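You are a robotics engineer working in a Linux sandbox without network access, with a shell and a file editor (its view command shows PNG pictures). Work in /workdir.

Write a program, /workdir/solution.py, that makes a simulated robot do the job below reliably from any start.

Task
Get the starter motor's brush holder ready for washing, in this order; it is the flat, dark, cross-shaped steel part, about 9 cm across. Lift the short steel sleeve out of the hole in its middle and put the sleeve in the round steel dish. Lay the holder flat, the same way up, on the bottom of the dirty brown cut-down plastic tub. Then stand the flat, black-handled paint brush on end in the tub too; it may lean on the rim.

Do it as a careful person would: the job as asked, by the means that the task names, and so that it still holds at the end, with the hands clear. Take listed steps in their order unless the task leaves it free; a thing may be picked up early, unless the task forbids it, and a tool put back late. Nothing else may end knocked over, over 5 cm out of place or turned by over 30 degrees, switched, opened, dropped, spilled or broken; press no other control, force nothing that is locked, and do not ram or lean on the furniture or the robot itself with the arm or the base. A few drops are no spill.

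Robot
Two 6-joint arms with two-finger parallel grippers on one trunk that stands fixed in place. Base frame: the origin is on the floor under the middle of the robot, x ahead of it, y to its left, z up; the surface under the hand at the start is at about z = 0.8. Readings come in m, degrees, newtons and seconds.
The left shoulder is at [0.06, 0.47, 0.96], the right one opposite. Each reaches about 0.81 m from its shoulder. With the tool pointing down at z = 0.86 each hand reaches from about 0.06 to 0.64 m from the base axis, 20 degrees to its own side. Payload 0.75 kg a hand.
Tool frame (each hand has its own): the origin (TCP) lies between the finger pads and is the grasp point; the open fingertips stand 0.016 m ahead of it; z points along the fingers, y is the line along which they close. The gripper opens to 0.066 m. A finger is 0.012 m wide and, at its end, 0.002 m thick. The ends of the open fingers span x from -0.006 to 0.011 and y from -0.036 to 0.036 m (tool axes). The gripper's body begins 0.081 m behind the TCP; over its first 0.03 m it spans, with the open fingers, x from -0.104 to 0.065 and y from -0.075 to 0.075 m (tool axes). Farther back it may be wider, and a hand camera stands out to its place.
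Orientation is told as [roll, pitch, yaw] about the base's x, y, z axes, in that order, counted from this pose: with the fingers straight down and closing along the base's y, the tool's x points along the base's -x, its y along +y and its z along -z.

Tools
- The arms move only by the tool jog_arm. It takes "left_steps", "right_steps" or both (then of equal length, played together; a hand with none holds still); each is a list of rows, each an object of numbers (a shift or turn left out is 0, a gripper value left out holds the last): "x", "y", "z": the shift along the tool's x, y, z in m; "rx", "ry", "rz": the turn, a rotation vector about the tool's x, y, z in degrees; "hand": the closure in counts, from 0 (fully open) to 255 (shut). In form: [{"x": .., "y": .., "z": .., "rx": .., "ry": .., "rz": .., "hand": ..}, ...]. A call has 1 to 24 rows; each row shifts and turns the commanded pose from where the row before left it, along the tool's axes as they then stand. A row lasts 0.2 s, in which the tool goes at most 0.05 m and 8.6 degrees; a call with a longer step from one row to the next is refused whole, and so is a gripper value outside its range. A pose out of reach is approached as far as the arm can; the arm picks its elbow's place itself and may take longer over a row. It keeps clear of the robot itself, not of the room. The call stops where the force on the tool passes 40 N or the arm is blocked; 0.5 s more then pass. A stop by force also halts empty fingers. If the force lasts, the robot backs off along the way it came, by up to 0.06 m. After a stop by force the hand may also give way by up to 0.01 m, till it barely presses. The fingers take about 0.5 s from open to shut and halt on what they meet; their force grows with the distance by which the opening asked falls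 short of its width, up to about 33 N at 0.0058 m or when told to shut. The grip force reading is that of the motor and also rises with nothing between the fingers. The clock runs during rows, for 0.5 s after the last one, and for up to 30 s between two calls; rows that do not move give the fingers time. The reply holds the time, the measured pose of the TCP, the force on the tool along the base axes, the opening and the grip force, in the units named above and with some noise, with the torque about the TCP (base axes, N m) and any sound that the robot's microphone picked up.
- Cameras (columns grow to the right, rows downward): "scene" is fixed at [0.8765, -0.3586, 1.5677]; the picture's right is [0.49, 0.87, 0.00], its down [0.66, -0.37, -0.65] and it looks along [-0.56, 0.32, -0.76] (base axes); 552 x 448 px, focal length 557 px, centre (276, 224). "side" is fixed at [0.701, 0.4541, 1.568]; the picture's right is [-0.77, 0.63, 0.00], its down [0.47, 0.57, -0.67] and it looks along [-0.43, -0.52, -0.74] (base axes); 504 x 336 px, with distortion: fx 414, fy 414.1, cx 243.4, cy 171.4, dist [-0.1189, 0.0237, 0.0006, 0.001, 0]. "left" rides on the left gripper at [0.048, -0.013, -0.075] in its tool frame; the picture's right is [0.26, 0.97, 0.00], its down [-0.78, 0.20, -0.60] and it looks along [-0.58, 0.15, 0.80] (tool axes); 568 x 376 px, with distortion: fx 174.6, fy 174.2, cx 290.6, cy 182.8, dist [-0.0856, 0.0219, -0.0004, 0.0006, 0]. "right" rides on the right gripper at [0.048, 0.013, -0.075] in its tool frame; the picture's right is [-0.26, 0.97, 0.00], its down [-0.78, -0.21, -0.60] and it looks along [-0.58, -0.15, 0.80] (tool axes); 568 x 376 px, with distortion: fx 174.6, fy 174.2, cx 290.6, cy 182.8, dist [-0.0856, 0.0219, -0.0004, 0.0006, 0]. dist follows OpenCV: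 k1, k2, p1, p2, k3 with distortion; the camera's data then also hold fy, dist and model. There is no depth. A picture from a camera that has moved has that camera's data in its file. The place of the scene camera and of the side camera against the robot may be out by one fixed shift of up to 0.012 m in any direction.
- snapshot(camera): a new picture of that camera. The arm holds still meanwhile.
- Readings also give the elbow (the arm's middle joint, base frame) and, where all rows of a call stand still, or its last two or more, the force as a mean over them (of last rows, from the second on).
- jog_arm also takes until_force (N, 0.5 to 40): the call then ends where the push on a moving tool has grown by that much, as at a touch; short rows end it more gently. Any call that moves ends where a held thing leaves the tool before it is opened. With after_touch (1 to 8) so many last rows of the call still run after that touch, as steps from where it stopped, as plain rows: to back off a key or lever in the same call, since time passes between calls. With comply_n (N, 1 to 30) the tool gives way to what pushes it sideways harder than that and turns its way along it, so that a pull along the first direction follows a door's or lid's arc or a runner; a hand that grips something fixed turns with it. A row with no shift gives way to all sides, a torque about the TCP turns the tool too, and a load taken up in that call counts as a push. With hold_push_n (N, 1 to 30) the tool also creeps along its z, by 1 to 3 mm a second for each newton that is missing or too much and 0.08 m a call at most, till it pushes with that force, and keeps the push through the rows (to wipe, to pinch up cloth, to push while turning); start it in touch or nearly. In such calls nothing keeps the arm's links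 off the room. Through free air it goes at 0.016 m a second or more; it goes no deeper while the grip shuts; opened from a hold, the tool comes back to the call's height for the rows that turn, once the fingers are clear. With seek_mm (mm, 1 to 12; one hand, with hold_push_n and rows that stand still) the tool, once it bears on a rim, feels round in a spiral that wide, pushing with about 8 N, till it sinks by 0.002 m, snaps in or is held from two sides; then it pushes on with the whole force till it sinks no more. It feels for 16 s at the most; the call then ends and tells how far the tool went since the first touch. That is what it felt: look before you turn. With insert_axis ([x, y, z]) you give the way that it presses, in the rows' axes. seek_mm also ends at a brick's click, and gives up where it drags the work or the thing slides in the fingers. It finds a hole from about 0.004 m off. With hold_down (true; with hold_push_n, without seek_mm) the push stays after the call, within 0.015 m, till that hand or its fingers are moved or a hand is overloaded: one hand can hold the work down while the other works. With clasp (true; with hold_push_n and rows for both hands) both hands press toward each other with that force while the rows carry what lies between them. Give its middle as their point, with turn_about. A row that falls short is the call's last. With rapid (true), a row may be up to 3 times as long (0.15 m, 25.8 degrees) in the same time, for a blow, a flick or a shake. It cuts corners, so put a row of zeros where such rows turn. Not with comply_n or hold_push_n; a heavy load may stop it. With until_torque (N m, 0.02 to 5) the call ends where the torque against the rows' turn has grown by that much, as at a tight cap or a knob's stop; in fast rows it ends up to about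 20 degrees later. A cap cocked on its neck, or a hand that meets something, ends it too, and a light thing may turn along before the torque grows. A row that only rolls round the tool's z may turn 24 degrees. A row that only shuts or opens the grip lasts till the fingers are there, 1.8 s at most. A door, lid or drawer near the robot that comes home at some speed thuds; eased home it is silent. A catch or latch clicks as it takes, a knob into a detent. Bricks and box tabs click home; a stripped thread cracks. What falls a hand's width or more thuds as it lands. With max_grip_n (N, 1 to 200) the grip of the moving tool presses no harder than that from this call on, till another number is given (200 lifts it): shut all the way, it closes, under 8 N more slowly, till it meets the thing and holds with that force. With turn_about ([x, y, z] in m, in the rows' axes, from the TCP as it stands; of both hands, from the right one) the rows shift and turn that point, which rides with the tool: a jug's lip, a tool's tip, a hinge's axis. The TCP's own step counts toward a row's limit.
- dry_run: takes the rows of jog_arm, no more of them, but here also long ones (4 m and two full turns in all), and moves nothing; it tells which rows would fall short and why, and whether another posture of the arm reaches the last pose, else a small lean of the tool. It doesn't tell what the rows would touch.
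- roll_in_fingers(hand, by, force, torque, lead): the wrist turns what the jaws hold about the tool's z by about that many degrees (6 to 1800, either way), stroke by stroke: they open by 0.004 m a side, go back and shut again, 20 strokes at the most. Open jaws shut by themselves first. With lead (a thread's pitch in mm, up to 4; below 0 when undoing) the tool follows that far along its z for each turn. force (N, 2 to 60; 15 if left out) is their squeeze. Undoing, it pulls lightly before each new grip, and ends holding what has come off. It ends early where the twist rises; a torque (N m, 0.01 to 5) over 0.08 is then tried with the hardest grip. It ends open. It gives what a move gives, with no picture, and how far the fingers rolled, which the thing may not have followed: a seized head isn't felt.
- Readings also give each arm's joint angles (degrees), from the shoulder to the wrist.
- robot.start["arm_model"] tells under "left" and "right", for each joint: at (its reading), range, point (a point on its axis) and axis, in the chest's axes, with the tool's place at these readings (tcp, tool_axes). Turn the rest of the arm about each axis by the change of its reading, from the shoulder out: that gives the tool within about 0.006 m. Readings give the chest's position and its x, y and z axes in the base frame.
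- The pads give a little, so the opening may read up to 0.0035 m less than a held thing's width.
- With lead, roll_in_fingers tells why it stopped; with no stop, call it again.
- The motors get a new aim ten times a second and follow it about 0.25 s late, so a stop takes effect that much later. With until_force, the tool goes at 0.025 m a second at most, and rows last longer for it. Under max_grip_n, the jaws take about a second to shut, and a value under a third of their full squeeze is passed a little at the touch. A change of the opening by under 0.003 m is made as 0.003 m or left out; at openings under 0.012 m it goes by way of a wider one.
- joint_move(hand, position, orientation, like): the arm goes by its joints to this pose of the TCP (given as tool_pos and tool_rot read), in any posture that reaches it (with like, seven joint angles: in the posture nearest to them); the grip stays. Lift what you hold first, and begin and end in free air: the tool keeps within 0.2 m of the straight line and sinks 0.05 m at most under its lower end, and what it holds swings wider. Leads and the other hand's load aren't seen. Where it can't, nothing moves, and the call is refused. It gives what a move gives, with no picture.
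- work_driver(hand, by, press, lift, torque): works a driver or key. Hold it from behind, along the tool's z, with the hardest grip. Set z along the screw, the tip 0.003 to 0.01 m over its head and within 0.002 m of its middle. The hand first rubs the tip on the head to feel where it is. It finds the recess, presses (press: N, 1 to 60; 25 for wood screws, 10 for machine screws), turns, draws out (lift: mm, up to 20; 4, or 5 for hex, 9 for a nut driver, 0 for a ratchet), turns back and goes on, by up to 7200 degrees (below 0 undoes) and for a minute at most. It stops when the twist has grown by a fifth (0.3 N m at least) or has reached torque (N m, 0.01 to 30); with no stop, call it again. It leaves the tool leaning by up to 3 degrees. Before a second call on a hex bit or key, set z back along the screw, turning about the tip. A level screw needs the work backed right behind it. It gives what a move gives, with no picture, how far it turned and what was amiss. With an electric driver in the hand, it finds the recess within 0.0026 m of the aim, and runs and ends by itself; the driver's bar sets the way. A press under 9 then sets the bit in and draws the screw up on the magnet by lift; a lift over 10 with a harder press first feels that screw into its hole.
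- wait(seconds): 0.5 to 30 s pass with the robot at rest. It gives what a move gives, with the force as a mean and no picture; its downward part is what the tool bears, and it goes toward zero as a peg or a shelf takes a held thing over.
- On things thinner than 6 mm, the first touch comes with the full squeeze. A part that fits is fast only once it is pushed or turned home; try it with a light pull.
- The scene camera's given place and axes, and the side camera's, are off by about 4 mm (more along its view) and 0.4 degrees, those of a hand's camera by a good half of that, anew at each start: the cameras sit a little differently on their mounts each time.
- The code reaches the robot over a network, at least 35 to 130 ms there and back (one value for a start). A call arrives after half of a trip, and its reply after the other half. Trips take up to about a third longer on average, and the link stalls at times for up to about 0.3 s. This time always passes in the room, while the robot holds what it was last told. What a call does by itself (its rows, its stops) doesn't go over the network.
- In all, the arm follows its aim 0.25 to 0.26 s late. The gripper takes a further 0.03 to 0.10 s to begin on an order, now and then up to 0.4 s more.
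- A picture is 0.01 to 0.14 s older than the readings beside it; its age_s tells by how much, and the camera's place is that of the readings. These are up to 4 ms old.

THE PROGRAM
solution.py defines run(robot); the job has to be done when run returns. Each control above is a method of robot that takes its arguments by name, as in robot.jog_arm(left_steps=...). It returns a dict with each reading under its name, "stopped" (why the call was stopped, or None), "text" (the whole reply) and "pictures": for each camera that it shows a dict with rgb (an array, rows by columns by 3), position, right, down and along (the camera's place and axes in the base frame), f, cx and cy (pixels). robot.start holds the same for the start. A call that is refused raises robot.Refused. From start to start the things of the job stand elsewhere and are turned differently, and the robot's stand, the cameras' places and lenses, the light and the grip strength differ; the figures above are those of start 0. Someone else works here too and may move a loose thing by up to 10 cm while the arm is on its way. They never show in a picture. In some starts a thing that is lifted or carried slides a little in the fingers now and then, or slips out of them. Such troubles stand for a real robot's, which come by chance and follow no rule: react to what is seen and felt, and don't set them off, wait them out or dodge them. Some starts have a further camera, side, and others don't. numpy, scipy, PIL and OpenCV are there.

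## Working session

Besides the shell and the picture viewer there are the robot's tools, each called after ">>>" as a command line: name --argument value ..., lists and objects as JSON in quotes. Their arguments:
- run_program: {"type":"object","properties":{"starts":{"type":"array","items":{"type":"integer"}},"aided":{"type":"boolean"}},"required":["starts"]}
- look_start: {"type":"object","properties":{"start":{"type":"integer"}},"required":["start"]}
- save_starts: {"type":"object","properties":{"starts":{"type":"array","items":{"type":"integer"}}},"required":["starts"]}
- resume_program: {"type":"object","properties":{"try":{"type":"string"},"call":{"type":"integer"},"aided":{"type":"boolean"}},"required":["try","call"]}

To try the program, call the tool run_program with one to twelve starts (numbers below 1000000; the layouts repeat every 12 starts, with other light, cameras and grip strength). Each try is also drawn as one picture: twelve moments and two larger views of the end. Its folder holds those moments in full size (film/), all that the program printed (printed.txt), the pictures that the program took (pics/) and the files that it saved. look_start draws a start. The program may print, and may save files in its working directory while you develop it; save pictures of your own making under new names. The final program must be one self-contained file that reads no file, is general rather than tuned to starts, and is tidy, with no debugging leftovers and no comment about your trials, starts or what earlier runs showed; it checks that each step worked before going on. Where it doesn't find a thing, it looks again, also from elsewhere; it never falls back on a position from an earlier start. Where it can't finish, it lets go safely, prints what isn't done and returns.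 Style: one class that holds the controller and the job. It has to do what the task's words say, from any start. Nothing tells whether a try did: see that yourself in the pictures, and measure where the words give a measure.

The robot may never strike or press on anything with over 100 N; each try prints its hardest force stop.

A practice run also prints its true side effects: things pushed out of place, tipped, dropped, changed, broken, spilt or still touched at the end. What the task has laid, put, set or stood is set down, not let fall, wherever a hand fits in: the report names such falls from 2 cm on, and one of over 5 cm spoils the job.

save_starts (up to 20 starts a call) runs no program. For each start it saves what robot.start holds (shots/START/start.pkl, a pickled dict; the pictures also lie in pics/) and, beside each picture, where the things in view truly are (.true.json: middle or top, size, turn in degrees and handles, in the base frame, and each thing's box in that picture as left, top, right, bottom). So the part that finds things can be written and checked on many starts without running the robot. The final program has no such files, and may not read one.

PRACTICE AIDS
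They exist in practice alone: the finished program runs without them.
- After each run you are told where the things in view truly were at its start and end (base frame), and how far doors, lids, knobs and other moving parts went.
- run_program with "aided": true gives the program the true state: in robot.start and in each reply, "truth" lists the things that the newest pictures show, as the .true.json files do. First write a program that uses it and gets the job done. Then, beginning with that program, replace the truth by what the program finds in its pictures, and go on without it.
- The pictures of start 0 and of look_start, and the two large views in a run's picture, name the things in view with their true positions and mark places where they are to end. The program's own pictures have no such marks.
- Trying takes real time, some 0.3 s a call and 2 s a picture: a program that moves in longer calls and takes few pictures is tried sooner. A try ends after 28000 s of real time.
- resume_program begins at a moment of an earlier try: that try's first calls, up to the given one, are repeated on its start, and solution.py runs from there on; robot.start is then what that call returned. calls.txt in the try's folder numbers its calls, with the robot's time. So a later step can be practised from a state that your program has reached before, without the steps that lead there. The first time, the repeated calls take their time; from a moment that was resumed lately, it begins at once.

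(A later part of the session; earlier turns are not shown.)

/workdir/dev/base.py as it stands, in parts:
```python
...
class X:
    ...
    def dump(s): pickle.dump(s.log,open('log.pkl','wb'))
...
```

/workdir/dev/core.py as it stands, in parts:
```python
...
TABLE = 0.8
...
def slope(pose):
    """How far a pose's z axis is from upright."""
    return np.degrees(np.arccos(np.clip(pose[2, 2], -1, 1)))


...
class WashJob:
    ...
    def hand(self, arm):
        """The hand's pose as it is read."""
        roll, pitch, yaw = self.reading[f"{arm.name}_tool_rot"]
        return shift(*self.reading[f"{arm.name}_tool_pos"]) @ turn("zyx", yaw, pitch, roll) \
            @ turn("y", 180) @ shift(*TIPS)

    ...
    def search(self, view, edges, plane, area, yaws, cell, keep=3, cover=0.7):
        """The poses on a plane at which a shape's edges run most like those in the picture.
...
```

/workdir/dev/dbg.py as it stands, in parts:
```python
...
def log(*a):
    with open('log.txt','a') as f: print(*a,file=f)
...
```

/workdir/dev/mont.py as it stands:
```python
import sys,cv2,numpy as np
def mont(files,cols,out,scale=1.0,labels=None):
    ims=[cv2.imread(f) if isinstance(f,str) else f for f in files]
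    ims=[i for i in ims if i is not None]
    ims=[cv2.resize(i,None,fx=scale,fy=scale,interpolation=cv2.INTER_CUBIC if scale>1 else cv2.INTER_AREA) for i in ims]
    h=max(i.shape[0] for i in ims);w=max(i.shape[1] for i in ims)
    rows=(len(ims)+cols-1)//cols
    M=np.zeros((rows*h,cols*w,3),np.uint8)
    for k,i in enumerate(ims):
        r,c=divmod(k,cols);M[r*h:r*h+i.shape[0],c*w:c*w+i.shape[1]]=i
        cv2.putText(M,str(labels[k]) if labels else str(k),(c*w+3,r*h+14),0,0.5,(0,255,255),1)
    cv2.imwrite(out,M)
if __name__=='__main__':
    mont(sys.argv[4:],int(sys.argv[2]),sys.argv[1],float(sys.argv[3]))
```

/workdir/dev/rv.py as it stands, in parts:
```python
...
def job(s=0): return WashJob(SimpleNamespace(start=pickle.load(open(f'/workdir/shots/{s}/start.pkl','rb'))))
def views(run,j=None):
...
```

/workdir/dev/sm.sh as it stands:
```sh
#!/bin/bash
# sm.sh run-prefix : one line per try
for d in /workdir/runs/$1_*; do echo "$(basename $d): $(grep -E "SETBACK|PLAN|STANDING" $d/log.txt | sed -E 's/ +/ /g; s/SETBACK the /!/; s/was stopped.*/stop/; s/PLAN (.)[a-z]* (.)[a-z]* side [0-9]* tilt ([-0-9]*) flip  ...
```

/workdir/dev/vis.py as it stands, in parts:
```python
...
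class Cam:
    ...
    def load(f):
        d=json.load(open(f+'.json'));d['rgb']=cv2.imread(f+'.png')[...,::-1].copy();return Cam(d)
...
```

>>> run_program --starts '[112,113,115,116,117,118,119,122]' --aided true

```text
start 112: the program ran to its end; ended at 161 s after 76 calls; force stops 0; side effects: none; picture: runs/027_start112/film.png
truly, at the start (base frame, m): keeper sleeve middle [0.41, 0.0, 0.809], turned -90.0 degrees; dish top [0.383, 0.245, 0.814], turned 50.0 degrees; brush holder middle [0.41, 0.0, 0.806], turned -90.0 degrees; paint brush middle [0.496, -0.145, 0.806], turned -24.0 degrees; cut-down tub middle [0.55, 0.02, 0.837], turned -90.0 degrees; steel parts dish middle [0.383, 0.245, 0.821], turned 50.0 degrees
truly, at the end (base frame, m): keeper sleeve middle [0.383, 0.244, 0.823], turned -57.0 degrees; dish top [0.383, 0.245, 0.814], turned 50.0 degrees; brush holder middle [0.56, 0.006, 0.81], turned -39.0 degrees; wash tub top [0.549, 0.012, 0.804], turned -84.0 degrees; paint brush middle [0.499, -0.001, 0.901], turned 16.0 degrees; cut-down tub middle [0.549, 0.012, 0.837], turned -84.0 degrees; steel parts dish middle [0.383, 0.245, 0.821], turned 50.0 degrees
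truly, parts that move: centre plate turns from 0 (shut) to 360 (open) degrees: 0 at the start, 0 to 0 on the way, 0 at the end; shift fork turns from 0 (shut) to 22 (open) degrees: -0 at the start, -0 to -0 on the way, -0 at the end; drive pinion slides from 0 (shut) to 15 (open) mm: -0 at the start, -0 to -0 on the way, -0 at the end; spring coil slides from 0 (shut) to 5 (open) mm: 0 at the start, 0 to 0 on the way, 0 at the end

start 113: the program ran to its end; ended at 175 s after 86 calls; force stops 0; side effects: none; picture: runs/027_start113/film.png
truly, at the start (base frame, m): keeper sleeve middle [0.36, -0.1, 0.809], turned -90.0 degrees; dish top [0.352, 0.123, 0.814], turned -78.0 degrees; brush holder middle [0.36, -0.1, 0.806], turned -90.0 degrees; wash tub top [0.5, -0.08, 0.804], turned -90.0 degrees; paint brush middle [0.441, -0.352, 0.806], turned 62.0 degrees; cut-down tub middle [0.5, -0.08, 0.837], turned -90.0 degrees; steel parts dish middle [0.352, 0.123, 0.821], turned -78.0 degrees
truly, at the end (base frame, m): keeper sleeve middle [0.353, 0.12, 0.823], turned -79.0 degrees; dish top [0.352, 0.123, 0.814], turned -78.0 degrees; brush holder middle [0.508, -0.049, 0.81], turned -62.0 degrees; wash tub top [0.502, -0.062, 0.804], turned -84.0 degrees; paint brush middle [0.486, -0.112, 0.899], turned 66.0 degrees; cut-down tub middle [0.502, -0.062, 0.837], turned -84.0 degrees; steel parts dish middle [0.352, 0.123, 0.821], turned -78.0 degrees; tester switch middle [0.618, 0.432, 0.824], turned to -17.9 degrees (shut -18.0, open 18.0); carbon brush middle [0.628, -0.358, 0.811], turned -80.0 degrees; scrap of emery cloth middle [0.612, -0.265, 0.806], its own corners [[0.596, -0.222, 0.805], [0.592, -0.307, 0.807], [0.629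, -0.308, 0.806], [0.632, -0.224, 0.807]], 94% lying open; carbon brush middle [0.64, -0.322, 0.811], turned 10.0 degrees
truly, parts that move: centre plate turns from 0 (shut) to 360 (open) degrees: 0 at the start, 0 to 0 on the way, 0 at the end; shift fork turns from 0 (shut) to 22 (open) degrees: -0 at the start, -0 to -0 on the way, -0 at the end; drive pinion slides from 0 (shut) to 15 (open) mm: -0 at the start, -0 to -0 on the way, -0 at the end; tester switch turns from -18 (shut) to 18 (open) degrees: -17.9 at the start, -17.9 to -17.9 on the way, -17.9 at the end; spring coil slides from 0 (shut) to 5 (open) mm: 0 at the start, 0 to 0 on the way, 0 at the end; spray trigger turns from 0 (shut) to 16 (open) degrees: -0 at the start, -0 to -0 on the way, -0 at the end
Setback: the holder has been moved.

start 115: the program ran to its end; ended at 158 s after 79 calls; force stops 0; side effects: none; picture: runs/027_start115/film.png
truly, at the start (base frame, m): keeper sleeve middle [0.36, -0.1, 0.809], turned -90.0 degrees; dish top [0.393, 0.114, 0.814], turned 24.0 degrees; brush holder middle [0.36, -0.1, 0.806], turned -90.0 degrees; wash tub top [0.5, -0.08, 0.804], turned -90.0 degrees; paint brush middle [0.372, -0.276, 0.806], turned -81.0 degrees; cut-down tub middle [0.5, -0.08, 0.837], turned -90.0 degrees; steel parts dish middle [0.393, 0.114, 0.821], turned 24.0 degrees
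truly, at the end (base frame, m): keeper sleeve middle [0.396, 0.116, 0.823], turned -73.0 degrees; dish top [0.393, 0.114, 0.814], turned 24.0 degrees; brush holder middle [0.506, -0.061, 0.81], turned -63.0 degrees; wash tub top [0.498, -0.073, 0.804], turned -84.0 degrees; paint brush middle [0.485, -0.123, 0.899], turned 86.0 degrees; cut-down tub middle [0.498, -0.073, 0.837], turned -84.0 degrees; steel parts dish middle [0.393, 0.114, 0.821], turned 24.0 degrees; carbon brush middle [0.628, -0.358, 0.811], turned -80.0 degrees; scrap of emery cloth middle [0.612, -0.265, 0.806], its own corners [[0.596, -0.222, 0.805], [0.592, -0.307, 0.807], [0.629, -0.308, 0.806], [0.632, -0.224, 0.807]], 94% lying open; carbon brush middle [0.64, -0.322, 0.811], turned 10.0 degrees
truly, parts that move: centre plate turns from 0 (shut) to 360 (open) degrees: 0 at the start, 0 to 0 on the way, 0 at the end; shift fork turns from 0 (shut) to 22 (open) degrees: -0 at the start, -0 to -0 on the way, -0 at the end; drive pinion slides from 0 (shut) to 15 (open) mm: -0 at the start, -0 to -0 on the way, -0 at the end; spring coil slides from 0 (shut) to 5 (open) mm: 0 at the start, 0 to 0 on the way, 0 at the end

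start 116: the program ran to its end; ended at 164 s after 79 calls; force stops 0; side effects: none; picture: runs/027_start116/film.png
truly, at the start (base frame, m): keeper sleeve middle [0.46, 0.0, 0.809], turned -90.0 degrees; dish top [0.525, 0.21, 0.814], turned -122.0 degrees; brush holder middle [0.46, 0.0, 0.806], turned -90.0 degrees; wash tub top [0.584, -0.056, 0.804], turned -9.0 degrees; paint brush middle [0.469, -0.269, 0.806], turned -174.0 degrees; cut-down tub middle [0.584, -0.056, 0.837], turned -9.0 degrees; steel parts dish middle [0.525, 0.21, 0.821], turned -122.0 degrees; scrap of emery cloth middle [0.712, -0.165, 0.806], its own corners [[0.696, -0.122, 0.805], [0.692, -0.207, 0.807], [0.729, -0.208, 0.806], [0.732, -0.124, 0.807]], 94% lying open
truly, at the end (base frame, m): keeper sleeve middle [0.525, 0.21, 0.823], turned -56.0 degrees; dish top [0.525, 0.21, 0.814], turned -122.0 degrees; brush holder middle [0.585, -0.049, 0.81], turned -71.0 degrees; wash tub top [0.577, -0.06, 0.804], turned -17.0 degrees; paint brush middle [0.549, -0.103, 0.9], turned 61.0 degrees; cut-down tub middle [0.577, -0.06, 0.837], turned -17.0 degrees; steel parts dish middle [0.525, 0.21, 0.821], turned -122.0 degrees
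truly, parts that move: centre plate turns from 0 (shut) to 360 (open) degrees: 0 at the start, 0 to 0 on the way, 0 at the end; shift fork turns from 0 (shut) to 22 (open) degrees: -0 at the start, -0 to -0 on the way, -0 at the end; drive pinion slides from 0 (shut) to 15 (open) mm: -0 at the start, -0 to -0 on the way, -0 at the end; spring coil slides from 0 (shut) to 5 (open) mm: 0 at the start, 0 to 0 on the way, 0 at the end

start 117: the program ran to its end; ended at 529 s after 240 calls; force stops 0; side effects: none; picture: runs/027_start117/film.png
truly, at the start (base frame, m): keeper sleeve middle [0.41, -0.05, 0.809], turned -90.0 degrees; dish top [0.517, 0.22, 0.814], turned -38.0 degrees; brush holder middle [0.41, -0.05, 0.806], turned -90.0 degrees; paint brush middle [0.432, -0.306, 0.806], turned -43.0 degrees; cut-down tub middle [0.55, -0.03, 0.837], turned -90.0 degrees; steel parts dish middle [0.517, 0.22, 0.821], turned -38.0 degrees; scrap of emery cloth middle [0.662, -0.215, 0.806], its own corners [[0.646, -0.172, 0.805], [0.642, -0.257, 0.807], [0.679, -0.258, 0.806], [0.682, -0.174, 0.807]], 94% lying open; carbon brush middle [0.678, -0.308, 0.811], turned -80.0 degrees; carbon brush middle [0.69, -0.272, 0.811], turned 10.0 degrees; starter armature middle [0.741, -0.11, 0.834], turned -131.0 degrees; solenoid plunger middle [0.722, -0.205, 0.813], turned -80.0 degrees
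truly, at the end (base frame, m): keeper sleeve middle [0.517, 0.214, 0.823], turned -70.0 degrees; dish top [0.517, 0.22, 0.814], turned -38.0 degrees; brush holder middle [0.539, 0.006, 0.81], turned -41.0 degrees; wash tub top [0.534, -0.006, 0.804], turned -77.0 degrees; paint brush middle [0.517, -0.048, 0.902], turned 78.0 degrees; cut-down tub middle [0.534, -0.006, 0.837], turned -77.0 degrees; steel parts dish middle [0.517, 0.22, 0.821], turned -38.0 degrees
truly, parts that move: centre plate turns from 0 (shut) to 360 (open) degrees: 0 at the start, 0 to 0 on the way, 0 at the end; shift fork turns from 0 (shut) to 22 (open) degrees: -0 at the start, -0 to -0 on the way, -0 at the end; drive pinion slides from 0 (shut) to 15 (open) mm: -0 at the start, -0 to -0 on the way, -0 at the end; tester switch turns from -18 (shut) to 18 (open) degrees: -17.9 at the start, -17.9 to -17.9 on the way, -17.9 at the end; growler switch turns from -18 (shut) to 18 (open) degrees: -17.9 at the start, -17.9 to -17.9 on the way, -17.9 at the end; spring coil slides from 0 (shut) to 5 (open) mm: 0 at the start, 0 to 0 on the way, 0 at the end; spray trigger turns from 0 (shut) to 16 (open) degrees: -0 at the start, -0 to -0 on the way, -0 at the end
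Setback: the brush was not seen in its place.
Setback: the brush has to be taken in another grasp.
Setback: the brush was not seen in its place.
Setback: the brush has to be taken in another grasp.
Setback: the brush was not seen in its place.
Setback: the brush has to be taken in another grasp.

start 118: the program ran to its end; ended at 204 s after 96 calls; force stops 0; side effects: none; picture: runs/027_start118/film.png
truly, at the start (base frame, m): keeper sleeve middle [0.41, -0.05, 0.809], turned -90.0 degrees; dish top [0.448, 0.187, 0.814], turned 129.0 degrees; brush holder middle [0.41, -0.05, 0.806], turned -90.0 degrees; wash tub top [0.518, -0.106, 0.804], turned 1.0 degrees; paint brush middle [0.419, -0.274, 0.806], turned 32.0 degrees; cut-down tub middle [0.518, -0.106, 0.837], turned 1.0 degrees; steel parts dish middle [0.448, 0.187, 0.821], turned 129.0 degrees; scrap of emery cloth middle [0.662, -0.215, 0.806], its own corners [[0.646, -0.172, 0.805], [0.642, -0.257, 0.807], [0.679, -0.258, 0.806], [0.682, -0.174, 0.807]], 94% lying open; carbon brush middle [0.678, -0.308, 0.811], turned -80.0 degrees; carbon brush middle [0.69, -0.272, 0.811], turned 10.0 degrees; starter armature middle [0.741, -0.11, 0.834], turned -131.0 degrees; solenoid plunger middle [0.722, -0.205, 0.813], turned -80.0 degrees
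truly, at the end (base frame, m): keeper sleeve middle [0.447, 0.185, 0.823], turned -61.0 degrees; dish top [0.448, 0.187, 0.814], turned 129.0 degrees; brush holder middle [0.527, -0.091, 0.81], turned -77.0 degrees; wash tub top [0.52, -0.103, 0.804], turned -1.0 degrees; paint brush middle [0.505, -0.154, 0.898], turned 91.0 degrees; cut-down tub middle [0.52, -0.103, 0.837], turned -1.0 degrees; steel parts dish middle [0.448, 0.187, 0.821], turned 129.0 degrees
truly, parts that move: centre plate turns from 0 (shut) to 360 (open) degrees: 0 at the start, 0 to 0 on the way, 0 at the end; shift fork turns from 0 (shut) to 22 (open) degrees: -0 at the start, -0 to -0 on the way, -0 at the end; drive pinion slides from 0 (shut) to 15 (open) mm: -0 at the start, -0 to -0 on the way, -0 at the end; tester switch turns from -18 (shut) to 18 (open) degrees: -17.9 at the start, -17.9 to -17.9 on the way, -17.9 at the end; spring coil slides from 0 (shut) to 5 (open) mm: 0 at the start, 0 to 0 on the way, 0 at the end
Setback: the brush has to be taken in another grasp.

start 119: the program ran to its end; ended at 188 s after 84 calls; force stops 0; side effects: none; picture: runs/027_start119/film.png
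truly, at the start (base frame, m): keeper sleeve middle [0.41, 0.0, 0.809], turned -90.0 degrees; dish top [0.345, 0.269, 0.814], turned 178.0 degrees; brush holder middle [0.41, 0.0, 0.806], turned -90.0 degrees; paint brush middle [0.386, -0.168, 0.806], turned -56.0 degrees; cut-down tub middle [0.55, 0.02, 0.837], turned -90.0 degrees; steel parts dish middle [0.345, 0.269, 0.821], turned 178.0 degrees
truly, at the end (base frame, m): keeper sleeve middle [0.342, 0.267, 0.823], turned -82.0 degrees; dish top [0.345, 0.269, 0.814], turned 178.0 degrees; brush holder middle [0.551, 0.009, 0.81], turned -54.0 degrees; paint brush middle [0.485, 0.001, 0.889], turned 16.0 degrees; cut-down tub middle [0.539, 0.016, 0.837], turned -91.0 degrees; steel parts dish middle [0.345, 0.269, 0.821], turned 178.0 degrees
truly, parts that move: centre plate turns from 0 (shut) to 360 (open) degrees: 0 at the start, 0 to 0 on the way, 0 at the end; shift fork turns from 0 (shut) to 22 (open) degrees: -0 at the start, -0 to -0 on the way, -0 at the end; drive pinion slides from 0 (shut) to 15 (open) mm: -0 at the start, -0 to -0 on the way, -0 at the end; tester switch turns from -18 (shut) to 18 (open) degrees: -17.9 at the start, -17.9 to -17.9 on the way, -17.9 at the end; spring coil slides from 0 (shut) to 5 (open) mm: 0 at the start, 0 to 0 on the way, 0 at the end
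Setback: the brush was not seen in its place.
Setback: neither hand can get at the brush.
Setback: neither hand can get at the brush.
Setback: neither hand can get at the brush.
Setback: neither hand can get at the brush.
Setback: neither hand can get at the brush.
Setback: neither hand can get at the brush.
Setback: neither hand can get at the brush.
Not done: the brush is not in its place in the tub.

start 122: the program ran to its end; ended at 160 s after 76 calls; force stops 0; side effects: none; picture: runs/027_start122/film.png
truly, at the start (base frame, m): keeper sleeve middle [0.36, -0.1, 0.809], turned -90.0 degrees; dish top [0.332, 0.104, 0.814], turned -26.0 degrees; brush holder middle [0.36, -0.1, 0.806], turned -90.0 degrees; wash tub top [0.5, -0.08, 0.804], turned -90.0 degrees; paint brush middle [0.349, -0.359, 0.806], turned 153.0 degrees; cut-down tub middle [0.5, -0.08, 0.837], turned -90.0 degrees; steel parts dish middle [0.332, 0.104, 0.821], turned -26.0 degrees; scrap of emery cloth middle [0.612, -0.265, 0.806], its own corners [[0.596, -0.222, 0.805], [0.592, -0.307, 0.807], [0.629, -0.308, 0.806], [0.632, -0.224, 0.807]], 94% lying open; carbon brush middle [0.628, -0.358, 0.811], turned -80.0 degrees; carbon brush middle [0.64, -0.322, 0.811], turned 10.0 degrees; solenoid plunger middle [0.672, -0.255, 0.813], turned -80.0 degrees; starter armature middle [0.691, -0.16, 0.834], turned -131.0 degrees; shift fork middle [0.717, -0.138, 0.868], turned to -0.0 degrees (shut 0.0, open 22.0); taped carton middle [0.655, -0.037, 0.818], turned -89.0 degrees; centre plate middle [0.707, -0.141, 0.839], turned to 0.0 degrees (shut 0.0, open 360.0); rubber ring middle [0.722, -0.233, 0.806], turned -90.0 degrees
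truly, at the end (base frame, m): keeper sleeve middle [0.334, 0.104, 0.823], turned -50.0 degrees; dish top [0.332, 0.104, 0.814], turned -26.0 degrees; brush holder middle [0.512, -0.079, 0.81], turned -77.0 degrees; wash tub top [0.499, -0.079, 0.804], turned -88.0 degrees; paint brush middle [0.454, -0.061, 0.902], turned -32.0 degrees; cut-down tub middle [0.499, -0.079, 0.837], turned -88.0 degrees; steel parts dish middle [0.332, 0.104, 0.821], turned -26.0 degrees; tester switch middle [0.618, 0.432, 0.824], turned to -17.9 degrees (shut -18.0, open 18.0); carbon brush middle [0.628, -0.358, 0.811], turned -80.0 degrees; scrap of emery cloth middle [0.612, -0.265, 0.806], its own corners [[0.596, -0.222, 0.805], [0.592, -0.307, 0.807], [0.629, -0.308, 0.806], [0.632, -0.224, 0.807]], 94% lying open; carbon brush middle [0.64, -0.322, 0.811], turned 10.0 degrees
truly, parts that move: shift fork turns from 0 (shut) to 22 (open) degrees: -0 at the start, -0 to -0 on the way, -0 at the end; centre plate turns from 0 (shut) to 360 (open) degrees: 0 at the start, 0 to 0 on the way, 0 at the end; tester switch turns from -18 (shut) to 18 (open) degrees: -17.9 at the start, -17.9 to -17.9 on the way, -17.9 at the end; drive pinion slides from 0 (shut) to 15 (open) mm: -0 at the start, -0 to -0 on the way, -0 at the end; spray trigger turns from 0 (shut) to 16 (open) degrees: -0 at the start, -0 to -0 on the way, -0 at the end
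```

```bash
cd /workdir && python dev/t_foot.py 027; dev/sm.sh 027 200
```

```text
27_start112 // -1/-1/r23 2/1/r19 5/4/r2 6/5/r1 1/4/r24L13 1/4/r23L13 => z1 L17
27_start113 // 1/-5/r20 -1/-7/r18 5/-1/r18 5/-0/r1 -1/-6/r1 6/-6/r19L15 1/-10/r20L15 0/-12/r19L15 0/-12/r19L15 => z-1 L19
27_start115 // 2/-6/r27 0/-8/r27 0/-8/r27 4/-3/r26 4/-4/r7 2/-6/r3 0/-6/r18L16 0/-6/r18L16 => z-1 L18
27_start116 // -1/2/r16 0/3/r17 3/5/r-0 0/2/r-1 0/7/r22L12 0/7/r22L12 => z-1 L17
27_start117 // 18/16/r6 -1/-2/r32 7/6/r28 5/3/r16 0/-2/r17 1/4/r26L16 1/4/r25L16 => z-2 L54 // => z-4 L89 // 15/12/r12 0/-2/r35 7/5/r32 5/2/r19 3/1/r19 1/4/r24L17 1/4/r24L17 => z-2 L54 // => z-4 L90 // 19/14/r6 1/-2/r26 -1/-4/r26 4/-0/r24 4/1/r13 0/-3/r14 0/0/r26L15 0/0/r26L15 => z-1 L55 // => z-4 L89 // 9/6/r4 -1/-3/r6 -1/-5/r2 9/5/r-3 2/-3/r-16 2/-4/r-14 -1/7/r31L6 -1/7/r30L6 => z0 L8
27_start118 // => z-4 L90 // 0/3/r32 3/7/r32 9/10/r11 9/10/r8 1/9/r13L16 1/9/r12L16 => z-1 L22
27_start119 // -1/0/r27 8/8/r25 12/11/r2 12/10/r2 10/18/r12L16 => z11 L45 // // // //
27_start122 // -1/-2/r18 5/4/r16 6/5/r3 -1/-3/r4 -1/4/r29L11 -1/4/r29L11 => z-1 L12
027_start112: sl20f0(0.04,0.01);hl30f1(0.02,3.86);br35f1(0.02,2.61);L19q1.38;
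027_start113: sl28f0(0.05,0.01);hr26f1(0.01,0.03);!holder has been moved;hr26f1(0.01,0.03);br35f1(0.09,0.51);L11q1.39;
027_start115: sl28f0(0.21,0.01);hr26f1(0.01,0.04);br35f1(0.02,0.31);L20q1.41;
027_start116: sl28f0(0.05,0.01);hr30f1(0.48,4.09);br17f1(0.15,2.21);L16q1.25;
027_start117: sl28f0(0.31,0.01);hr30f1(0.01,1.84);br35f1(0.02,0.57);L53q1.58;L56q1.69;L53q1.55;L56q1.51;!brush was not seen in its place;br15f0(0.47,inf);!brush has to be taken in another grasp;br35f1(0.02,0.59);L5
027_start118: sl28f0(0.14,0.01);hr26f1(0.01,0.03);br17f0(0.05,inf);!brush has to be taken in another grasp;br35f1(0.25,0.34);L31q1.47;
027_start119: sl20f0(0.02,0.01);hl30f1(0.01,3.88);br35f1(0.01,3.57);L26q0.81;L55q1.19;L52q1.17;!brush was not seen in its place;br48f0(30.23,inf);SETBACK neither hand can get at the brush;br48f0(30.23,inf);SETBACK 
027_start122: sr28f0(0.01,0.01);hr26f1(0.01,0.02);br35f1(0.02,0.44);L20q1.47;
```

```bash
cd /workdir && for s in 117 119; do echo $s; awk '/ATTEMPT brush/{n++} n==1' runs/027_start$s/log.txt | awk '/NOTE/{k++} k>=3' | grep -E "straight|grip|TRUE" | sed -E 's/ q \[[^]]*\]//; s/\] \[[^]]*\] F/] F/; s/ +/ /g; s/ w 0.*//' | cut -c1-100 | head -22; done
```

```text
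117
 TRUE brush [0.536, -0.063, 0.902] yaw -94.0 tilt 87 z [0.803, 1.001]
 65 straight r t128 at [544. -65. 948.] err [ 1.7 -1.6 3.2] F [6.2, 1.8, 7.1]
 TRUE holder [0.554, -0.022, 0.81] yaw -48.0 tilt 0 z [0.804, 0.817]
 TRUE brush [0.536, -0.063, 0.91] yaw -100.0 tilt 86 z [0.811, 1.009]
 TRUE tub [0.547, -0.03, 0.837] yaw -88.0 tilt 0 z [0.8, 0.874]
 66 straight r t129 at [544. -65. 955.] err [ 0.4 -1.2 -0.6] F [0.3, -0.2, -8.5]
 TRUE holder [0.56, -0.01, 0.81] yaw -52.0 tilt 0 z [0.804, 0.817]
 TRUE brush [0.545, -0.041, 0.908] yaw -99.0 tilt 86 z [0.809, 1.007]
 TRUE tub [0.551, -0.019, 0.837] yaw -90.0 tilt 0 z [0.8, 0.874]
 67 straight r t132 at [553. -43. 953.] err [ 1.3 -2.3 -2.2] F [-19.1, -11.4, -2.0]
 TRUE holder [0.56, -0.008, 0.81] yaw -53.0 tilt 0 z [0.804, 0.817]
 TRUE brush [0.544, -0.04, 0.903] yaw -93.0 tilt 86 z [0.804, 1.002]
 TRUE tub [0.552, -0.017, 0.837] yaw -91.0 tilt 0 z [0.8, 0.874]
 68 straight r t133 at [552. -42. 949.] err [ 1.3 -1.1 0.1] F [2.0, -0.2, 5.5]
 TRUE holder [0.547, -0.007, 0.813] yaw -45.0 tilt 3 z [0.805, 0.822]
 TRUE brush [0.525, -0.07, 0.901] yaw 71.0 tilt 106 z [0.805, 0.998]
 TRUE tub [0.539, -0.019, 0.839] yaw -83.0 tilt 3 z [0.799, 0.88]
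 69 straight r t138 at [536. -87. 949.] err [ 2. -1.9 3.6] F [14.3, 8.4, -4.6]
 70 straight r t139 at [537. -86. 948.] err [ 2.5 -1. 7.3] F [-5.4, -1.9, 6.1]
 TRUE holder [0.549, -0.006, 0.81] yaw -44.0 tilt 0 z [0.804, 0.817]
 TRUE brush [0.558, 0.011, 0.865] yaw -119.0 tilt 36 z [0.802, 0.928]
 TRUE tub [0.544, -0.017, 0.837] yaw -80.0 tilt 0 z [0.8, 0.874]
119
 TRUE brush [0.508, 0.01, 0.902] yaw -175.0 tilt 86 z [0.803, 1.001]
 65 straight r t133 at [516. 14. 940.] err [-1.6 0.1 5.3] F [-3.6, -3.4, 6.3]
 TRUE brush [0.509, 0.013, 0.911] yaw 179.0 tilt 86 z [0.812, 1.01]
 66 straight r t135 at [517. 17. 948.] err [-0.5 3.6 0.1] F [0.5, 1.4, -8.7]
 TRUE brush [0.532, 0.018, 0.915] yaw 172.0 tilt 86 z [0.816, 1.015]
 67 straight r t137 at [540. 20. 952.] err [-1.5 3.1 3.7] F [-14.0, -21.1, -1.0]
 68 straight r t139 at [542. 20. 952.] err [ 0.3 2. 10. ] F [7.2, 13.1, 10.6]
 TRUE brush [0.499, 0.009, 0.911] yaw 16.0 tilt 106 z [0.814, 1.008]
 69 straight r t144 at [492. 15. 952.] err [-2.2 5.7 15.5] F [-0.1, 3.5, 10.2]
 70 straight r t146 at [493. 14. 951.] err [-2.1 4.2 18.6] F [-4.9, -5.7, 11.5]
 TRUE holder [0.551, 0.009, 0.81] yaw -54.0 tilt 0 z [0.804, 0.817]
 TRUE brush [0.485, 0.001, 0.889] yaw 16.0 tilt 135 z [0.815, 0.963]
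 TRUE tub [0.539, 0.016, 0.837] yaw -91.0 tilt 0 z [0.8, 0.874]
 72 grip 0.040 r t149 at [492. 15. 951.] err [-0.7 1.4 0.2] F [5.5, 8.7, -2.1]
 73 straight r t152 at [434. 4. 963.] err [-0.8 0.2 -2.8] F [8.5, 17.0, -6.7]
 74 straight r t154 at [393. -7. 981.] err [-0.9 1.4 1.2] F [2.6, 3.6, -7.5]
```

```bash
cd /workdir && cat > dev/t_end.py <<'E'
import sys,glob,re,ast,numpy as np
# per placing: nominal lean, true outward lean, true foot r, foot z, tub tilt, holder-to-azimuth angle => final lean
for d in sorted(sum([glob.glob(f'/workdir/runs/{r}_*') for r in sys.argv[1:]],[])):
    T={};out=[];last=None
    try: L=open(d+'/log.txt').read().splitlines()
    except FileNotFoundError: continue
    def state(az):
        u=np.array([np.cos(az),np.sin(az)]);c,yaw,tilt,z=T['brush'];y=np.radians(yaw);v=np.array([np.cos(y),np.sin(y)])
        ax=v*np.cos(np.radians(tilt))*(1 if tilt<=90 else 1)
        if FL is False: ax=ax
        top=-v*np.cos(np.radians(tilt))*SG
        foot=(c-T['tub'][0])[:2]-.0985*top
        return np.degrees(np.arcsin(top@u)),1e3*foot@u,1e3*(foot[1]*u[0]-foot[0]*u[1]),1e3*(z[0]-.804)
    FL=True;SG=-1
    for l in L:
        m=re.search(r'TRUE (\w+) (\[.*?\]) yaw (\S+) tilt (\S+) z (\[.*\])',l)
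        if m: T[m[1]]=(np.array(ast.literal_eval(m[2])),float(m[3]),float(m[4]),ast.literal_eval(m[5]))
        if m and m[1]=='brush' and ast.literal_eval(m[5])[1]<.83: FL=float(m[4])<90
        m=re.search(r'NOTE foot r (\S+) z (\S+) az (\S+) lean (\S+)',l)
        if m and float(m[2])<25 and 'brush' in T:
            az=np.radians(float(m[3]));c,yaw,tilt,z=T['brush'];SG=1
            s=state(az);last=(float(m[4]),s,T['tub'][2],(T['holder'][1]-float(m[3]))%90,az)
        if 'grip 0.040' in l and last:
            n,s,tt,h,az=last;out.append(f"n{n:.0f} t{s[0]:.0f} r{s[1]:.0f} y{s[2]:.0f} z{s[3]:.0f} tub{tt:.0f} h{h:.0f} => {state(az)[0]:.0f}");last=None
    if out: print(d[-12:].replace('start',''),' | '.join(out))
E
python dev/t_end.py 015 016 017 019 020 022 027 | paste - - | column -t -s$'\t' | cut -c1-200
```

```text
bash: column: command not found
```

```bash
cd /workdir && python dev/t_end.py 016 017 019 020 022 027 | cut -c1-150
```

```text
/016_60 n14 t-15 r75 y-9 z-1 tub0 h44 => -15
/016_61 n16 t-13 r71 y-14 z0 tub0 h38 => -14
/016_62 n14 t-17 r79 y11 z0 tub0 h56 => -17
/016_63 n15 t-15 r75 y13 z0 tub2 h39 => 0
/016_64 n14 t-14 r74 y9 z0 tub0 h50 => -14
/016_65 n14 t-18 r81 y1 z11 tub0 h0 => -21
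/016_66 n16 t-9 r67 y-5 z0 tub6 h49 => -9
/016_67 n14 t-16 r73 y-7 z1 tub0 h34 => -16
/016_68 n14 t-14 r76 y23 z0 tub3 h20 => -53 | n16 t-11 r66 y-1 z-1 tub0 h84 => -11
/016_69 n15 t-17 r82 y-2 z0 tub3 h61 => -46 | n15 t-8 r54 y-9 z-1 tub0 h52 => -9
/016_70 n15 t-9 r55 y-16 z0 tub1 h33 => -10
/016_71 n16 t-12 r69 y13 z0 tub0 h49 => -12
/017_63 n13 t-9 r62 y0 z0 tub0 h43 => -9
/017_65 n12 t-10 r65 y6 z1 tub0 h26 => -11
/017_66 n13 t-4 r45 y3 z-1 tub0 h41 => -53 | n13 t-15 r74 y-7 z0 tub0 h40 => -18
/017_68 n12 t-10 r60 y5 z-1 tub0 h61 => -14
/017_69 n12 t-15 r70 y-13 z0 tub0 h40 => -15
/017_71 n13 t-14 r72 y12 z0 tub0 h46 => -14
/019_78 n14 t-8 r58 y-11 z0 tub0 h31 => -9
/019_79 n14 t-15 r63 y-17 z3 tub0 h23 => -22
/019_80 n14 t-8 r56 y8 z-1 tub0 h65 => -11
/019_81 n14 t-13 r65 y-17 z1 tub0 h39 => -13
/019_82 n14 t-7 r53 y-9 z-1 tub0 h52 => -12
/019_83 n14 t-5 r47 y8 z0 tub0 h41 => -12
/019_84 n14 t-17 r74 y-16 z0 tub0 h31 => -19
/019_85 n14 t-9 r51 y-19 z0 tub0 h23 => -16
/019_86 n14 t-10 r60 y16 z-1 tub0 h48 => -12
/019_87 n14 t-7 r49 y-6 z0 tub0 h35 => -15
/019_88 n14 t-6 r48 y12 z-1 tub0 h45 => -11
/019_89 n13 t-12 r68 y5 z-1 tub0 h35 => -14
/020_78 n16 t-13 r65 y-5 z0 tub0 h26 => -18
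/020_79 n16 t-15 r69 y-19 z4 tub0 h19 => -18
/020_82 n15 t-11 r63 y-8 z-1 tub0 h29 => -11
/020_83 n15 t-6 r51 y3 z0 tub0 h61 => -7
/020_84 n15 t-12 r66 y11 z-1 tub0 h58 => -15
/020_87 n15 t-8 r54 y9 z-1 tub0 h40 => -13
/020_88 n15 t-12 r62 y8 z0 tub0 h51 => -18
022_101 n15 t-15 r70 y-2 z4 tub0 h29 => -19
027_112 n15 t-13 r67 y11 z1 tub0 h43 => -17
027_113 n16 t-15 r70 y6 z0 tub0 h46 => -19
027_115 n16 t-16 r73 y-8 z0 tub0 h34 => -18
027_116 n15 t-12 r63 y-16 z0 tub0 h36 => -17
027_117 n16 t-16 r79 y-12 z1 tub3 h53 => -49 | n16 t-17 r82 y-9 z1 tub5 h63 => -48 | n16 t-15 r76 y-14 z0 tub3 h60 => -35 | n17 t-6 r50 y-18 z-1 tub0 
027_118 n16 t-16 r66 y-22 z1 tub0 h19 => -22
027_119 n16 t-14 r62 y32 z10 tub0 h55 => -37
027_122 n16 t-11 r66 y0 z-1 tub0 h40 => -12
```

```bash
cd /workdir && sed -i 's/;SG=1$/;SG=-1/' dev/t_end.py && python dev/t_end.py 016 017 019 020 022 027 | tr '|' '\n' | sed -E 's/^[^n]*//' | awk '{n=substr($1,2);t=substr($2,2);r=substr($3,2);print t-n, "n"n,"t"t,$3,"rim"int(r+70*sin(t/57.3)/cos(t/57.3)),$4,$6,$7,$9}' | sort -n | awk '{printf "%s;%s", $0, NR%3?"   ":"\n"}'
```

```text
-11 n17 t6 r31 rim38 y-11 tub0 h57 8;   -9 n13 t4 r32 rim36 y-1 tub0 h41 53;   -9 n14 t5 r30 rim36 y6 tub0 h41 12;
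-9 n15 t6 r31 rim38 y8 tub0 h61 7;   -8 n14 t6 r27 rim34 y10 tub0 h45 11;   -7 n14 t7 r25 rim33 y-3 tub0 h35 15;
-7 n14 t7 r29 rim37 y-6 tub0 h52 12;   -7 n15 t8 r27 rim36 y-11 tub0 h52 9;   -7 n15 t8 r27 rim36 y4 tub0 h40 13;
-7 n16 t9 r37 rim48 y-0 tub6 h49 9;   -6 n14 t8 r27 rim36 y-11 tub0 h65 11;   -6 n14 t8 r30 rim39 y-10 tub0 h31 9;
-6 n15 t9 r24 rim35 y-14 tub1 h33 10;   -5 n14 t9 r21 rim32 y-11 tub0 h23 16;   -5 n16 t11 r29 rim42 y-4 tub0 h84 11;
-5 n16 t11 r29 rim42 y6 tub0 h40 12;   -4 n13 t9 r31 rim42 y1 tub0 h43 9;   -4 n14 t10 r26 rim38 y10 tub0 h48 12;
-4 n15 t11 r25 rim38 y-11 tub0 h29 11;   -4 n16 t12 r29 rim43 y5 tub0 h49 12;   -3 n15 t12 r21 rim35 y6 tub0 h51 18;
-3 n15 t12 r22 rim36 y-10 tub0 h36 17;   -3 n15 t12 r25 rim39 y-6 tub0 h58 15;   -3 n16 t13 r21 rim37 y-6 tub0 h26 18;
-3 n16 t13 r27 rim43 y-4 tub0 h38 14;   -2 n12 t10 r25 rim37 y-7 tub0 h61 14;   -2 n12 t10 r29 rim41 y-6 tub0 h26 11;
-2 n15 t13 r24 rim40 y2 tub0 h43 17;   -2 n16 t14 r15 rim32 y4 tub0 h55 37;   -1 n13 t12 r27 rim41 y4 tub0 h35 14;
-1 n14 t13 r21 rim37 y-12 tub0 h39 13;   -1 n16 t15 r18 rim36 y-11 tub0 h19 18;   -1 n16 t15 r20 rim38 y2 tub0 h46 19;
-1 n16 t15 r26 rim44 y-5 tub3 h60 35;   0 n14 t14 r27 rim44 y5 tub0 h50 14;   0 n14 t14 r29 rim46 y5 tub3 h20 53;
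0 n15 t15 r19 rim37 y-3 tub0 h29 19;   0 n15 t15 r26 rim44 y2 tub2 h39 -0;   0 n16 t16 r12 rim32 y-17 tub0 h19 22;
0 n16 t16 r18 rim38 y-9 tub0 h34 18;   0 n16 t16 r26 rim46 y-2 tub3 h53 49;   1 n13 t14 r25 rim42 y5 tub0 h46 14;
1 n14 t15 r13 rim31 y-11 tub0 h23 22;   1 n14 t15 r24 rim42 y-1 tub0 h44 15;   1 n16 t17 r25 rim46 y-2 tub5 h63 48;
2 n13 t15 r23 rim41 y-6 tub0 h40 18;   2 n14 t16 r19 rim39 y-12 tub0 h34 16;   2 n15 t17 r25 rim46 y-1 tub3 h61 46;
3 n12 t15 r19 rim37 y-11 tub0 h40 15;   3 n14 t17 r17 rim38 y-6 tub0 h31 19;   3 n14 t17 r22 rim43 y4 tub0 h56 17;
4 n14 t18 r21 rim43 y-9 tub0 h0 21;   
```

```bash
cd /workdir && cat > dev/t_end2.py <<'E'
import sys,glob,re,ast,numpy as np
res=[]
for d in sorted(sum([glob.glob(f'/workdir/runs/{r}_*') for r in sys.argv[1:]],[])):
    T={};E=[]
    for l in open(d+'/log.txt'):
        m=re.search(r'TRUE (\w+) (\[.*?\]) yaw (\S+) tilt (\S+) z (\[.*\])',l)
        if m: T[m[1]]=(np.array(ast.literal_eval(m[2])),float(m[3]),float(m[4]),ast.literal_eval(m[5]))
        m=re.search(r'PLAN brush \w+ side 0 tilt (\S+)',l)
        if m: g=m[1];E=[]
        m=re.search(r'NOTE foot r (\S+) z (\S+) az (\S+) lean (\S+)',l)
        if m and float(m[2])<45 and 'brush' in T:
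            az=np.radians(float(m[3]));c,yaw,tilt,z=T['brush'];u=np.array([np.cos(az),np.sin(az)]);y=np.radians(yaw)
            if abs(float(m[1]))>8: E.append(np.degrees(np.arcsin(np.array([np.cos(y),np.sin(y)])@u*np.cos(np.radians(tilt))*-1))-float(m[4]))
        if 'grip 0.040' in l and len(E)>3: res.append((E[-1],f"{int(d.split('start')[1])%12}g{g}:{E[0]:.0f},{E[2]:.0f},{E[-1]:.0f}"));E=[]
print('  '.join(r[1] for r in sorted(res)))
E
python dev/t_end2.py 016 017 019 020 022 027; cat dev/t_pitch.py | head -24
```

```text
9g35:4,3,-33  10g35:4,3,-32  5g35:1,2,-32  9g35:3,2,-32  7g35:2,2,-32  9g35:6,4,-32  2g35:4,4,-31  5g35:-1,-1,-30  7g35:1,0,-30  9g35:1,1,-30  0g35:6,3,-30  11g35:1,1,-30  7g35:1,1,-30  3g35:4,4,-30  5g35:1,1,-30  0g35:2,2,-29  7g35:2,3,-29  6g35:0,-0,-29  8g26:-1,2,-28  6g35:8,2,-28  1g26:1,2,-28  4g35:-1,-1,-28  4g35:-0,-0,-28  11g35:1,-1,-27  9g35:5,5,-27  0g35:3,0,-27  8g35:1,-0,-27  8g17:-1,-2,-27  4g35:-1,-1,-27  2g35:-1,-2,-27  11g35:4,4,-27  9g35:3,3,-26  10g17:2,-2,-26  5g35:1,2,-25  6g35:0,-0,-25  10g17:1,-2,-24  2g35:-1,-1,-24  9g35:-3,-5,-23  3g35:-3,-3,-23  8g17:-0,-2,-23  8g26:2,0,-23  5g35:2,2,-22  1g26:-0,-2,-22  9g35:-5,-6,-22  3g35:3,-0,-22  6g35:1,-0,-22  3g35:-1,-2,-21  11g35:-5,-5,-21  10g17:-5,-5,-20  4g35:-1,-1,-20  11g35:-1,-2,-19  6g35:-1,-4,-17
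import sys,re,glob;sys.path.insert(0,'/workdir/dev')
from rv import *
j=job();R=[]
for f in sorted(glob.glob('/workdir/runs/01[3-9]_*/log.txt'))+['/workdir/runs/012_start14/log.txt','/workdir/runs/012_start16/log.txt']:
    run=f.split('/')[-2];V=views(run,j)
    k=next((i for i,v in enumerate(V) if v.load and v.load[0]=='brush'),None)
    if k is None or not V[k+1].load or V[k-1].load: continue
    fits=[V[k-2].places['brush'],V[k-1].places['brush'],V[k].places['brush']]
    if slope(fits[2])>20: continue
    pit=lambda p:np.degrees(np.arcsin(p[2,0]))
    out=[]
    for v,tub in ((V[k],V[k+1].places['tub']),(V[k+1],V[k+2].places['tub'] if not V[k+2].load else None)):
        B=v.hand@v.load[2];t=v.truth['brush']['tilt']
        out+=[slope(B)-t,slope(np.linalg.inv(tub)@B)-t if tub is not None else np.nan]
    R.append((run,V[k-3:k],V[k],V[k+1],[pit(p) for p in fits],out))
    print(run,V[k].load[1][0],'pitch',np.round([pit(p) for p in fits],1),'lean err read/tub',np.round(out,1))
pickle.dump(R,open('/tmp/pitch.pkl','wb'))
P=np.array([r[4] for r in R]);O=np.array([r[5] for r in R])
for c,n in enumerate(('look1 read','look1 tub','look2 read','look2 tub')):
  for sg in (1,):
    print(n,[f"{np.nanmean(O[:,c]+sg*(P[:,2]-q)):.1f}+-{np.nanstd(O[:,c]+sg*(P[:,2]-q)):.1f}" for q in (0,P[:,0],P[:,1],P[:,2],P.mean(1),P[:,:2].mean(1))],[f"{np.nanmean(O[:,c]-sg*(P[:,2]-q)):.1f}+-{np.nanstd(O[:,c]-sg*(P[:,2]-q)):.1f}" for q in (0,P[:,0],P[:,1],P[:,2],P.mean(1),P[:,:2].mean(1))])
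```

```bash
cd /workdir && sed -i 's/np.cos(np.radians(tilt))\*-1))/np.cos(np.radians(tilt))))/' dev/t_end2.py && python dev/t_end2.py 016 017 019 020 022 027
```

```text
9g35:18,16,-11  6g35:12,12,-10  11g35:15,14,-9  11g35:18,12,-9  4g35:17,11,-8  3g35:15,12,-7  3g35:17,12,-7  9g35:18,15,-7  6g35:16,10,-7  10g17:53,15,-7  10g17:51,12,-6  8g17:53,10,-6  6g35:11,10,-6  1g26:34,12,-5  8g35:15,9,-5  2g35:15,10,-5  10g17:51,10,-4  11g35:15,9,-4  2g35:11,11,-4  3g35:10,8,-4  0g35:14,8,-3  8g17:53,12,-3  11g35:19,9,-3  4g35:17,11,-3  1g26:35,8,-3  6g35:8,9,-3  4g35:16,10,-3  8g26:34,8,-2  5g35:14,7,-2  5g35:13,9,-1  9g35:10,8,-1  7g35:11,8,-1  9g35:6,7,-1  5g35:8,11,-1  8g26:35,8,-1  3g35:10,5,-0  9g35:10,7,-0  4g35:17,11,-0  10g35:12,5,-0  7g35:11,8,0  5g35:16,9,0  0g35:15,8,0  9g35:11,6,1  7g35:12,7,1  11g35:16,4,1  6g35:9,5,2  7g35:11,9,2  9g35:7,6,2  9g35:8,5,3  2g35:12,6,3  0g35:11,5,3  5g35:14,8,4
```

```bash
cd /workdir && sed -i 's/@u\*np.cos(np.radians(tilt))))/@u*-abs(np.cos(np.radians(tilt)))))/' dev/t_end2.py && python dev/t_end2.py 016 017 019 020 022 027
```

```text
9g35:-5,-6,-11  6g35:-1,-4,-10  11g35:-5,-5,-9  11g35:-1,-2,-9  4g35:-1,-1,-8  3g35:-3,-3,-7  3g35:-1,-2,-7  9g35:-3,-5,-7  6g35:0,-0,-7  10g17:-5,-5,-7  10g17:1,-2,-6  8g17:-0,-2,-6  6g35:1,-0,-6  1g26:-0,-2,-5  8g35:1,-0,-5  2g35:-1,-2,-5  10g17:2,-2,-4  11g35:1,-1,-4  2g35:-1,-1,-4  3g35:3,-0,-4  0g35:3,0,-3  8g17:-1,-2,-3  11g35:1,1,-3  4g35:-1,-1,-3  1g26:1,2,-3  6g35:0,-0,-3  4g35:-0,-0,-3  8g26:2,0,-2  5g35:2,2,-2  5g35:1,2,-1  9g35:1,1,-1  7g35:1,0,-1  9g35:3,3,-1  5g35:-1,-1,-1  8g26:-1,2,-1  3g35:4,4,-0  9g35:3,2,-0  4g35:-1,-1,-0  10g35:4,3,-0  7g35:2,2,0  5g35:1,1,0  0g35:2,2,0  9g35:4,3,1  7g35:2,3,1  11g35:4,4,1  6g35:8,5,2  7g35:1,1,2  9g35:6,6,2  9g35:5,5,3  2g35:4,4,3  0g35:6,5,3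  5g35:1,2,4
```

```bash
cd /workdir && cat dev/rv.py | head -24; cat > dev/t_hand.py <<'E'
import sys,re,glob;sys.path.insert(0,'/workdir/dev')
from rv import *
j=job();R=[]
for f in sorted(sum([glob.glob(f'/workdir/runs/{r}_*/log.txt') for r in('016','017','019','020','022','027')],[])):
    run=f.split('/')[-2];V=views(run,j)
    ks=[i for i,v in enumerate(V[:-2]) if v.load and v.load[0]=='brush' and V[i+1].load and not V[i-1].load]
    for k in ks:
        if slope(V[k].places['tub'])>20: continue
        rows=[]
        for v,tub in ((V[k],V[k+1].places['tub']),(V[k+1],V[k+2].places['tub'])):
            B=v.hand@v.load[2];T=v.truth;c,yaw,tilt=np.array(T['brush']['centre']),T['brush']['yaw'],T['brush']['tilt']
            rel=np.linalg.inv(tub)@B
            zt=rel[:3,2];u=-zt[:2]/np.linalg.norm(zt[:2])*-1
            y=np.radians(yaw);tl=np.degrees(np.arcsin(-abs(np.cos(np.radians(tilt)))*(np.array([np.cos(y),np.sin(y)])@u)))
            rows.append(dict(v=v,tub=tub,true_lean=tl,true_centre=c-[*T['tub']['centre'][:2],TABLE],u=u))
        R.append((run,rows))
pickle.dump(R,open('/tmp/hand.pkl','wb'));print(len(R))
E
python dev/t_hand.py
```

```text
"""load the views of a run"""
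import sys,pickle,glob,json;sys.path.insert(0,'/workdir/dev')
from core import *
from mont import mont
np.set_printoptions(precision=1,suppress=True,linewidth=200)
def job(s=0): return WashJob(SimpleNamespace(start=pickle.load(open(f'/workdir/shots/{s}/start.pkl','rb'))))
def views(run,j=None):
    j=j or job();V=pickle.load(open(f'/workdir/runs/{run}/views.pkl','rb'))
    F=[f for f in sorted(glob.glob(f'/workdir/runs/{run}/pics/*.png')) if not f.split('/')[-1].startswith('000')]
    out=[]
    for d,f in zip(V,F):
        assert f.endswith(d['camera']+'.png'),(f,d['camera'])
        v=SimpleNamespace(**d);v.file=f;v.bgr=cv2.imread(f);rgb=v.bgr[...,::-1].astype(np.float32);v.image=np.sqrt(rgb+4)
        v.free=np.ones(rgb.shape[:2],np.uint8)
        if v.hand is not None:
            for s in (-1, 1):
                corners = j.finger_corners(v.width, s)
                for near, far in zip(corners, corners[1:]):
                    points = np.linspace(near, far, 6).reshape(-1, 3)
                    pixels, ahead = j.project(v, apply(v.hand, points))
                    if ahead.sum() > 2: cv2.fillConvexPoly(v.free, cv2.convexHull(pixels[ahead].round().astype(np.int32)), 0)
            v.free[-len(rgb) // 4:] = 0
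        v.free[[0, -1]] = v.free[:, [0, -1]] = 0
        v.free = cv2.erode(v.free, np.ones((5, 5), np.uint8));out.append(v)
52
```

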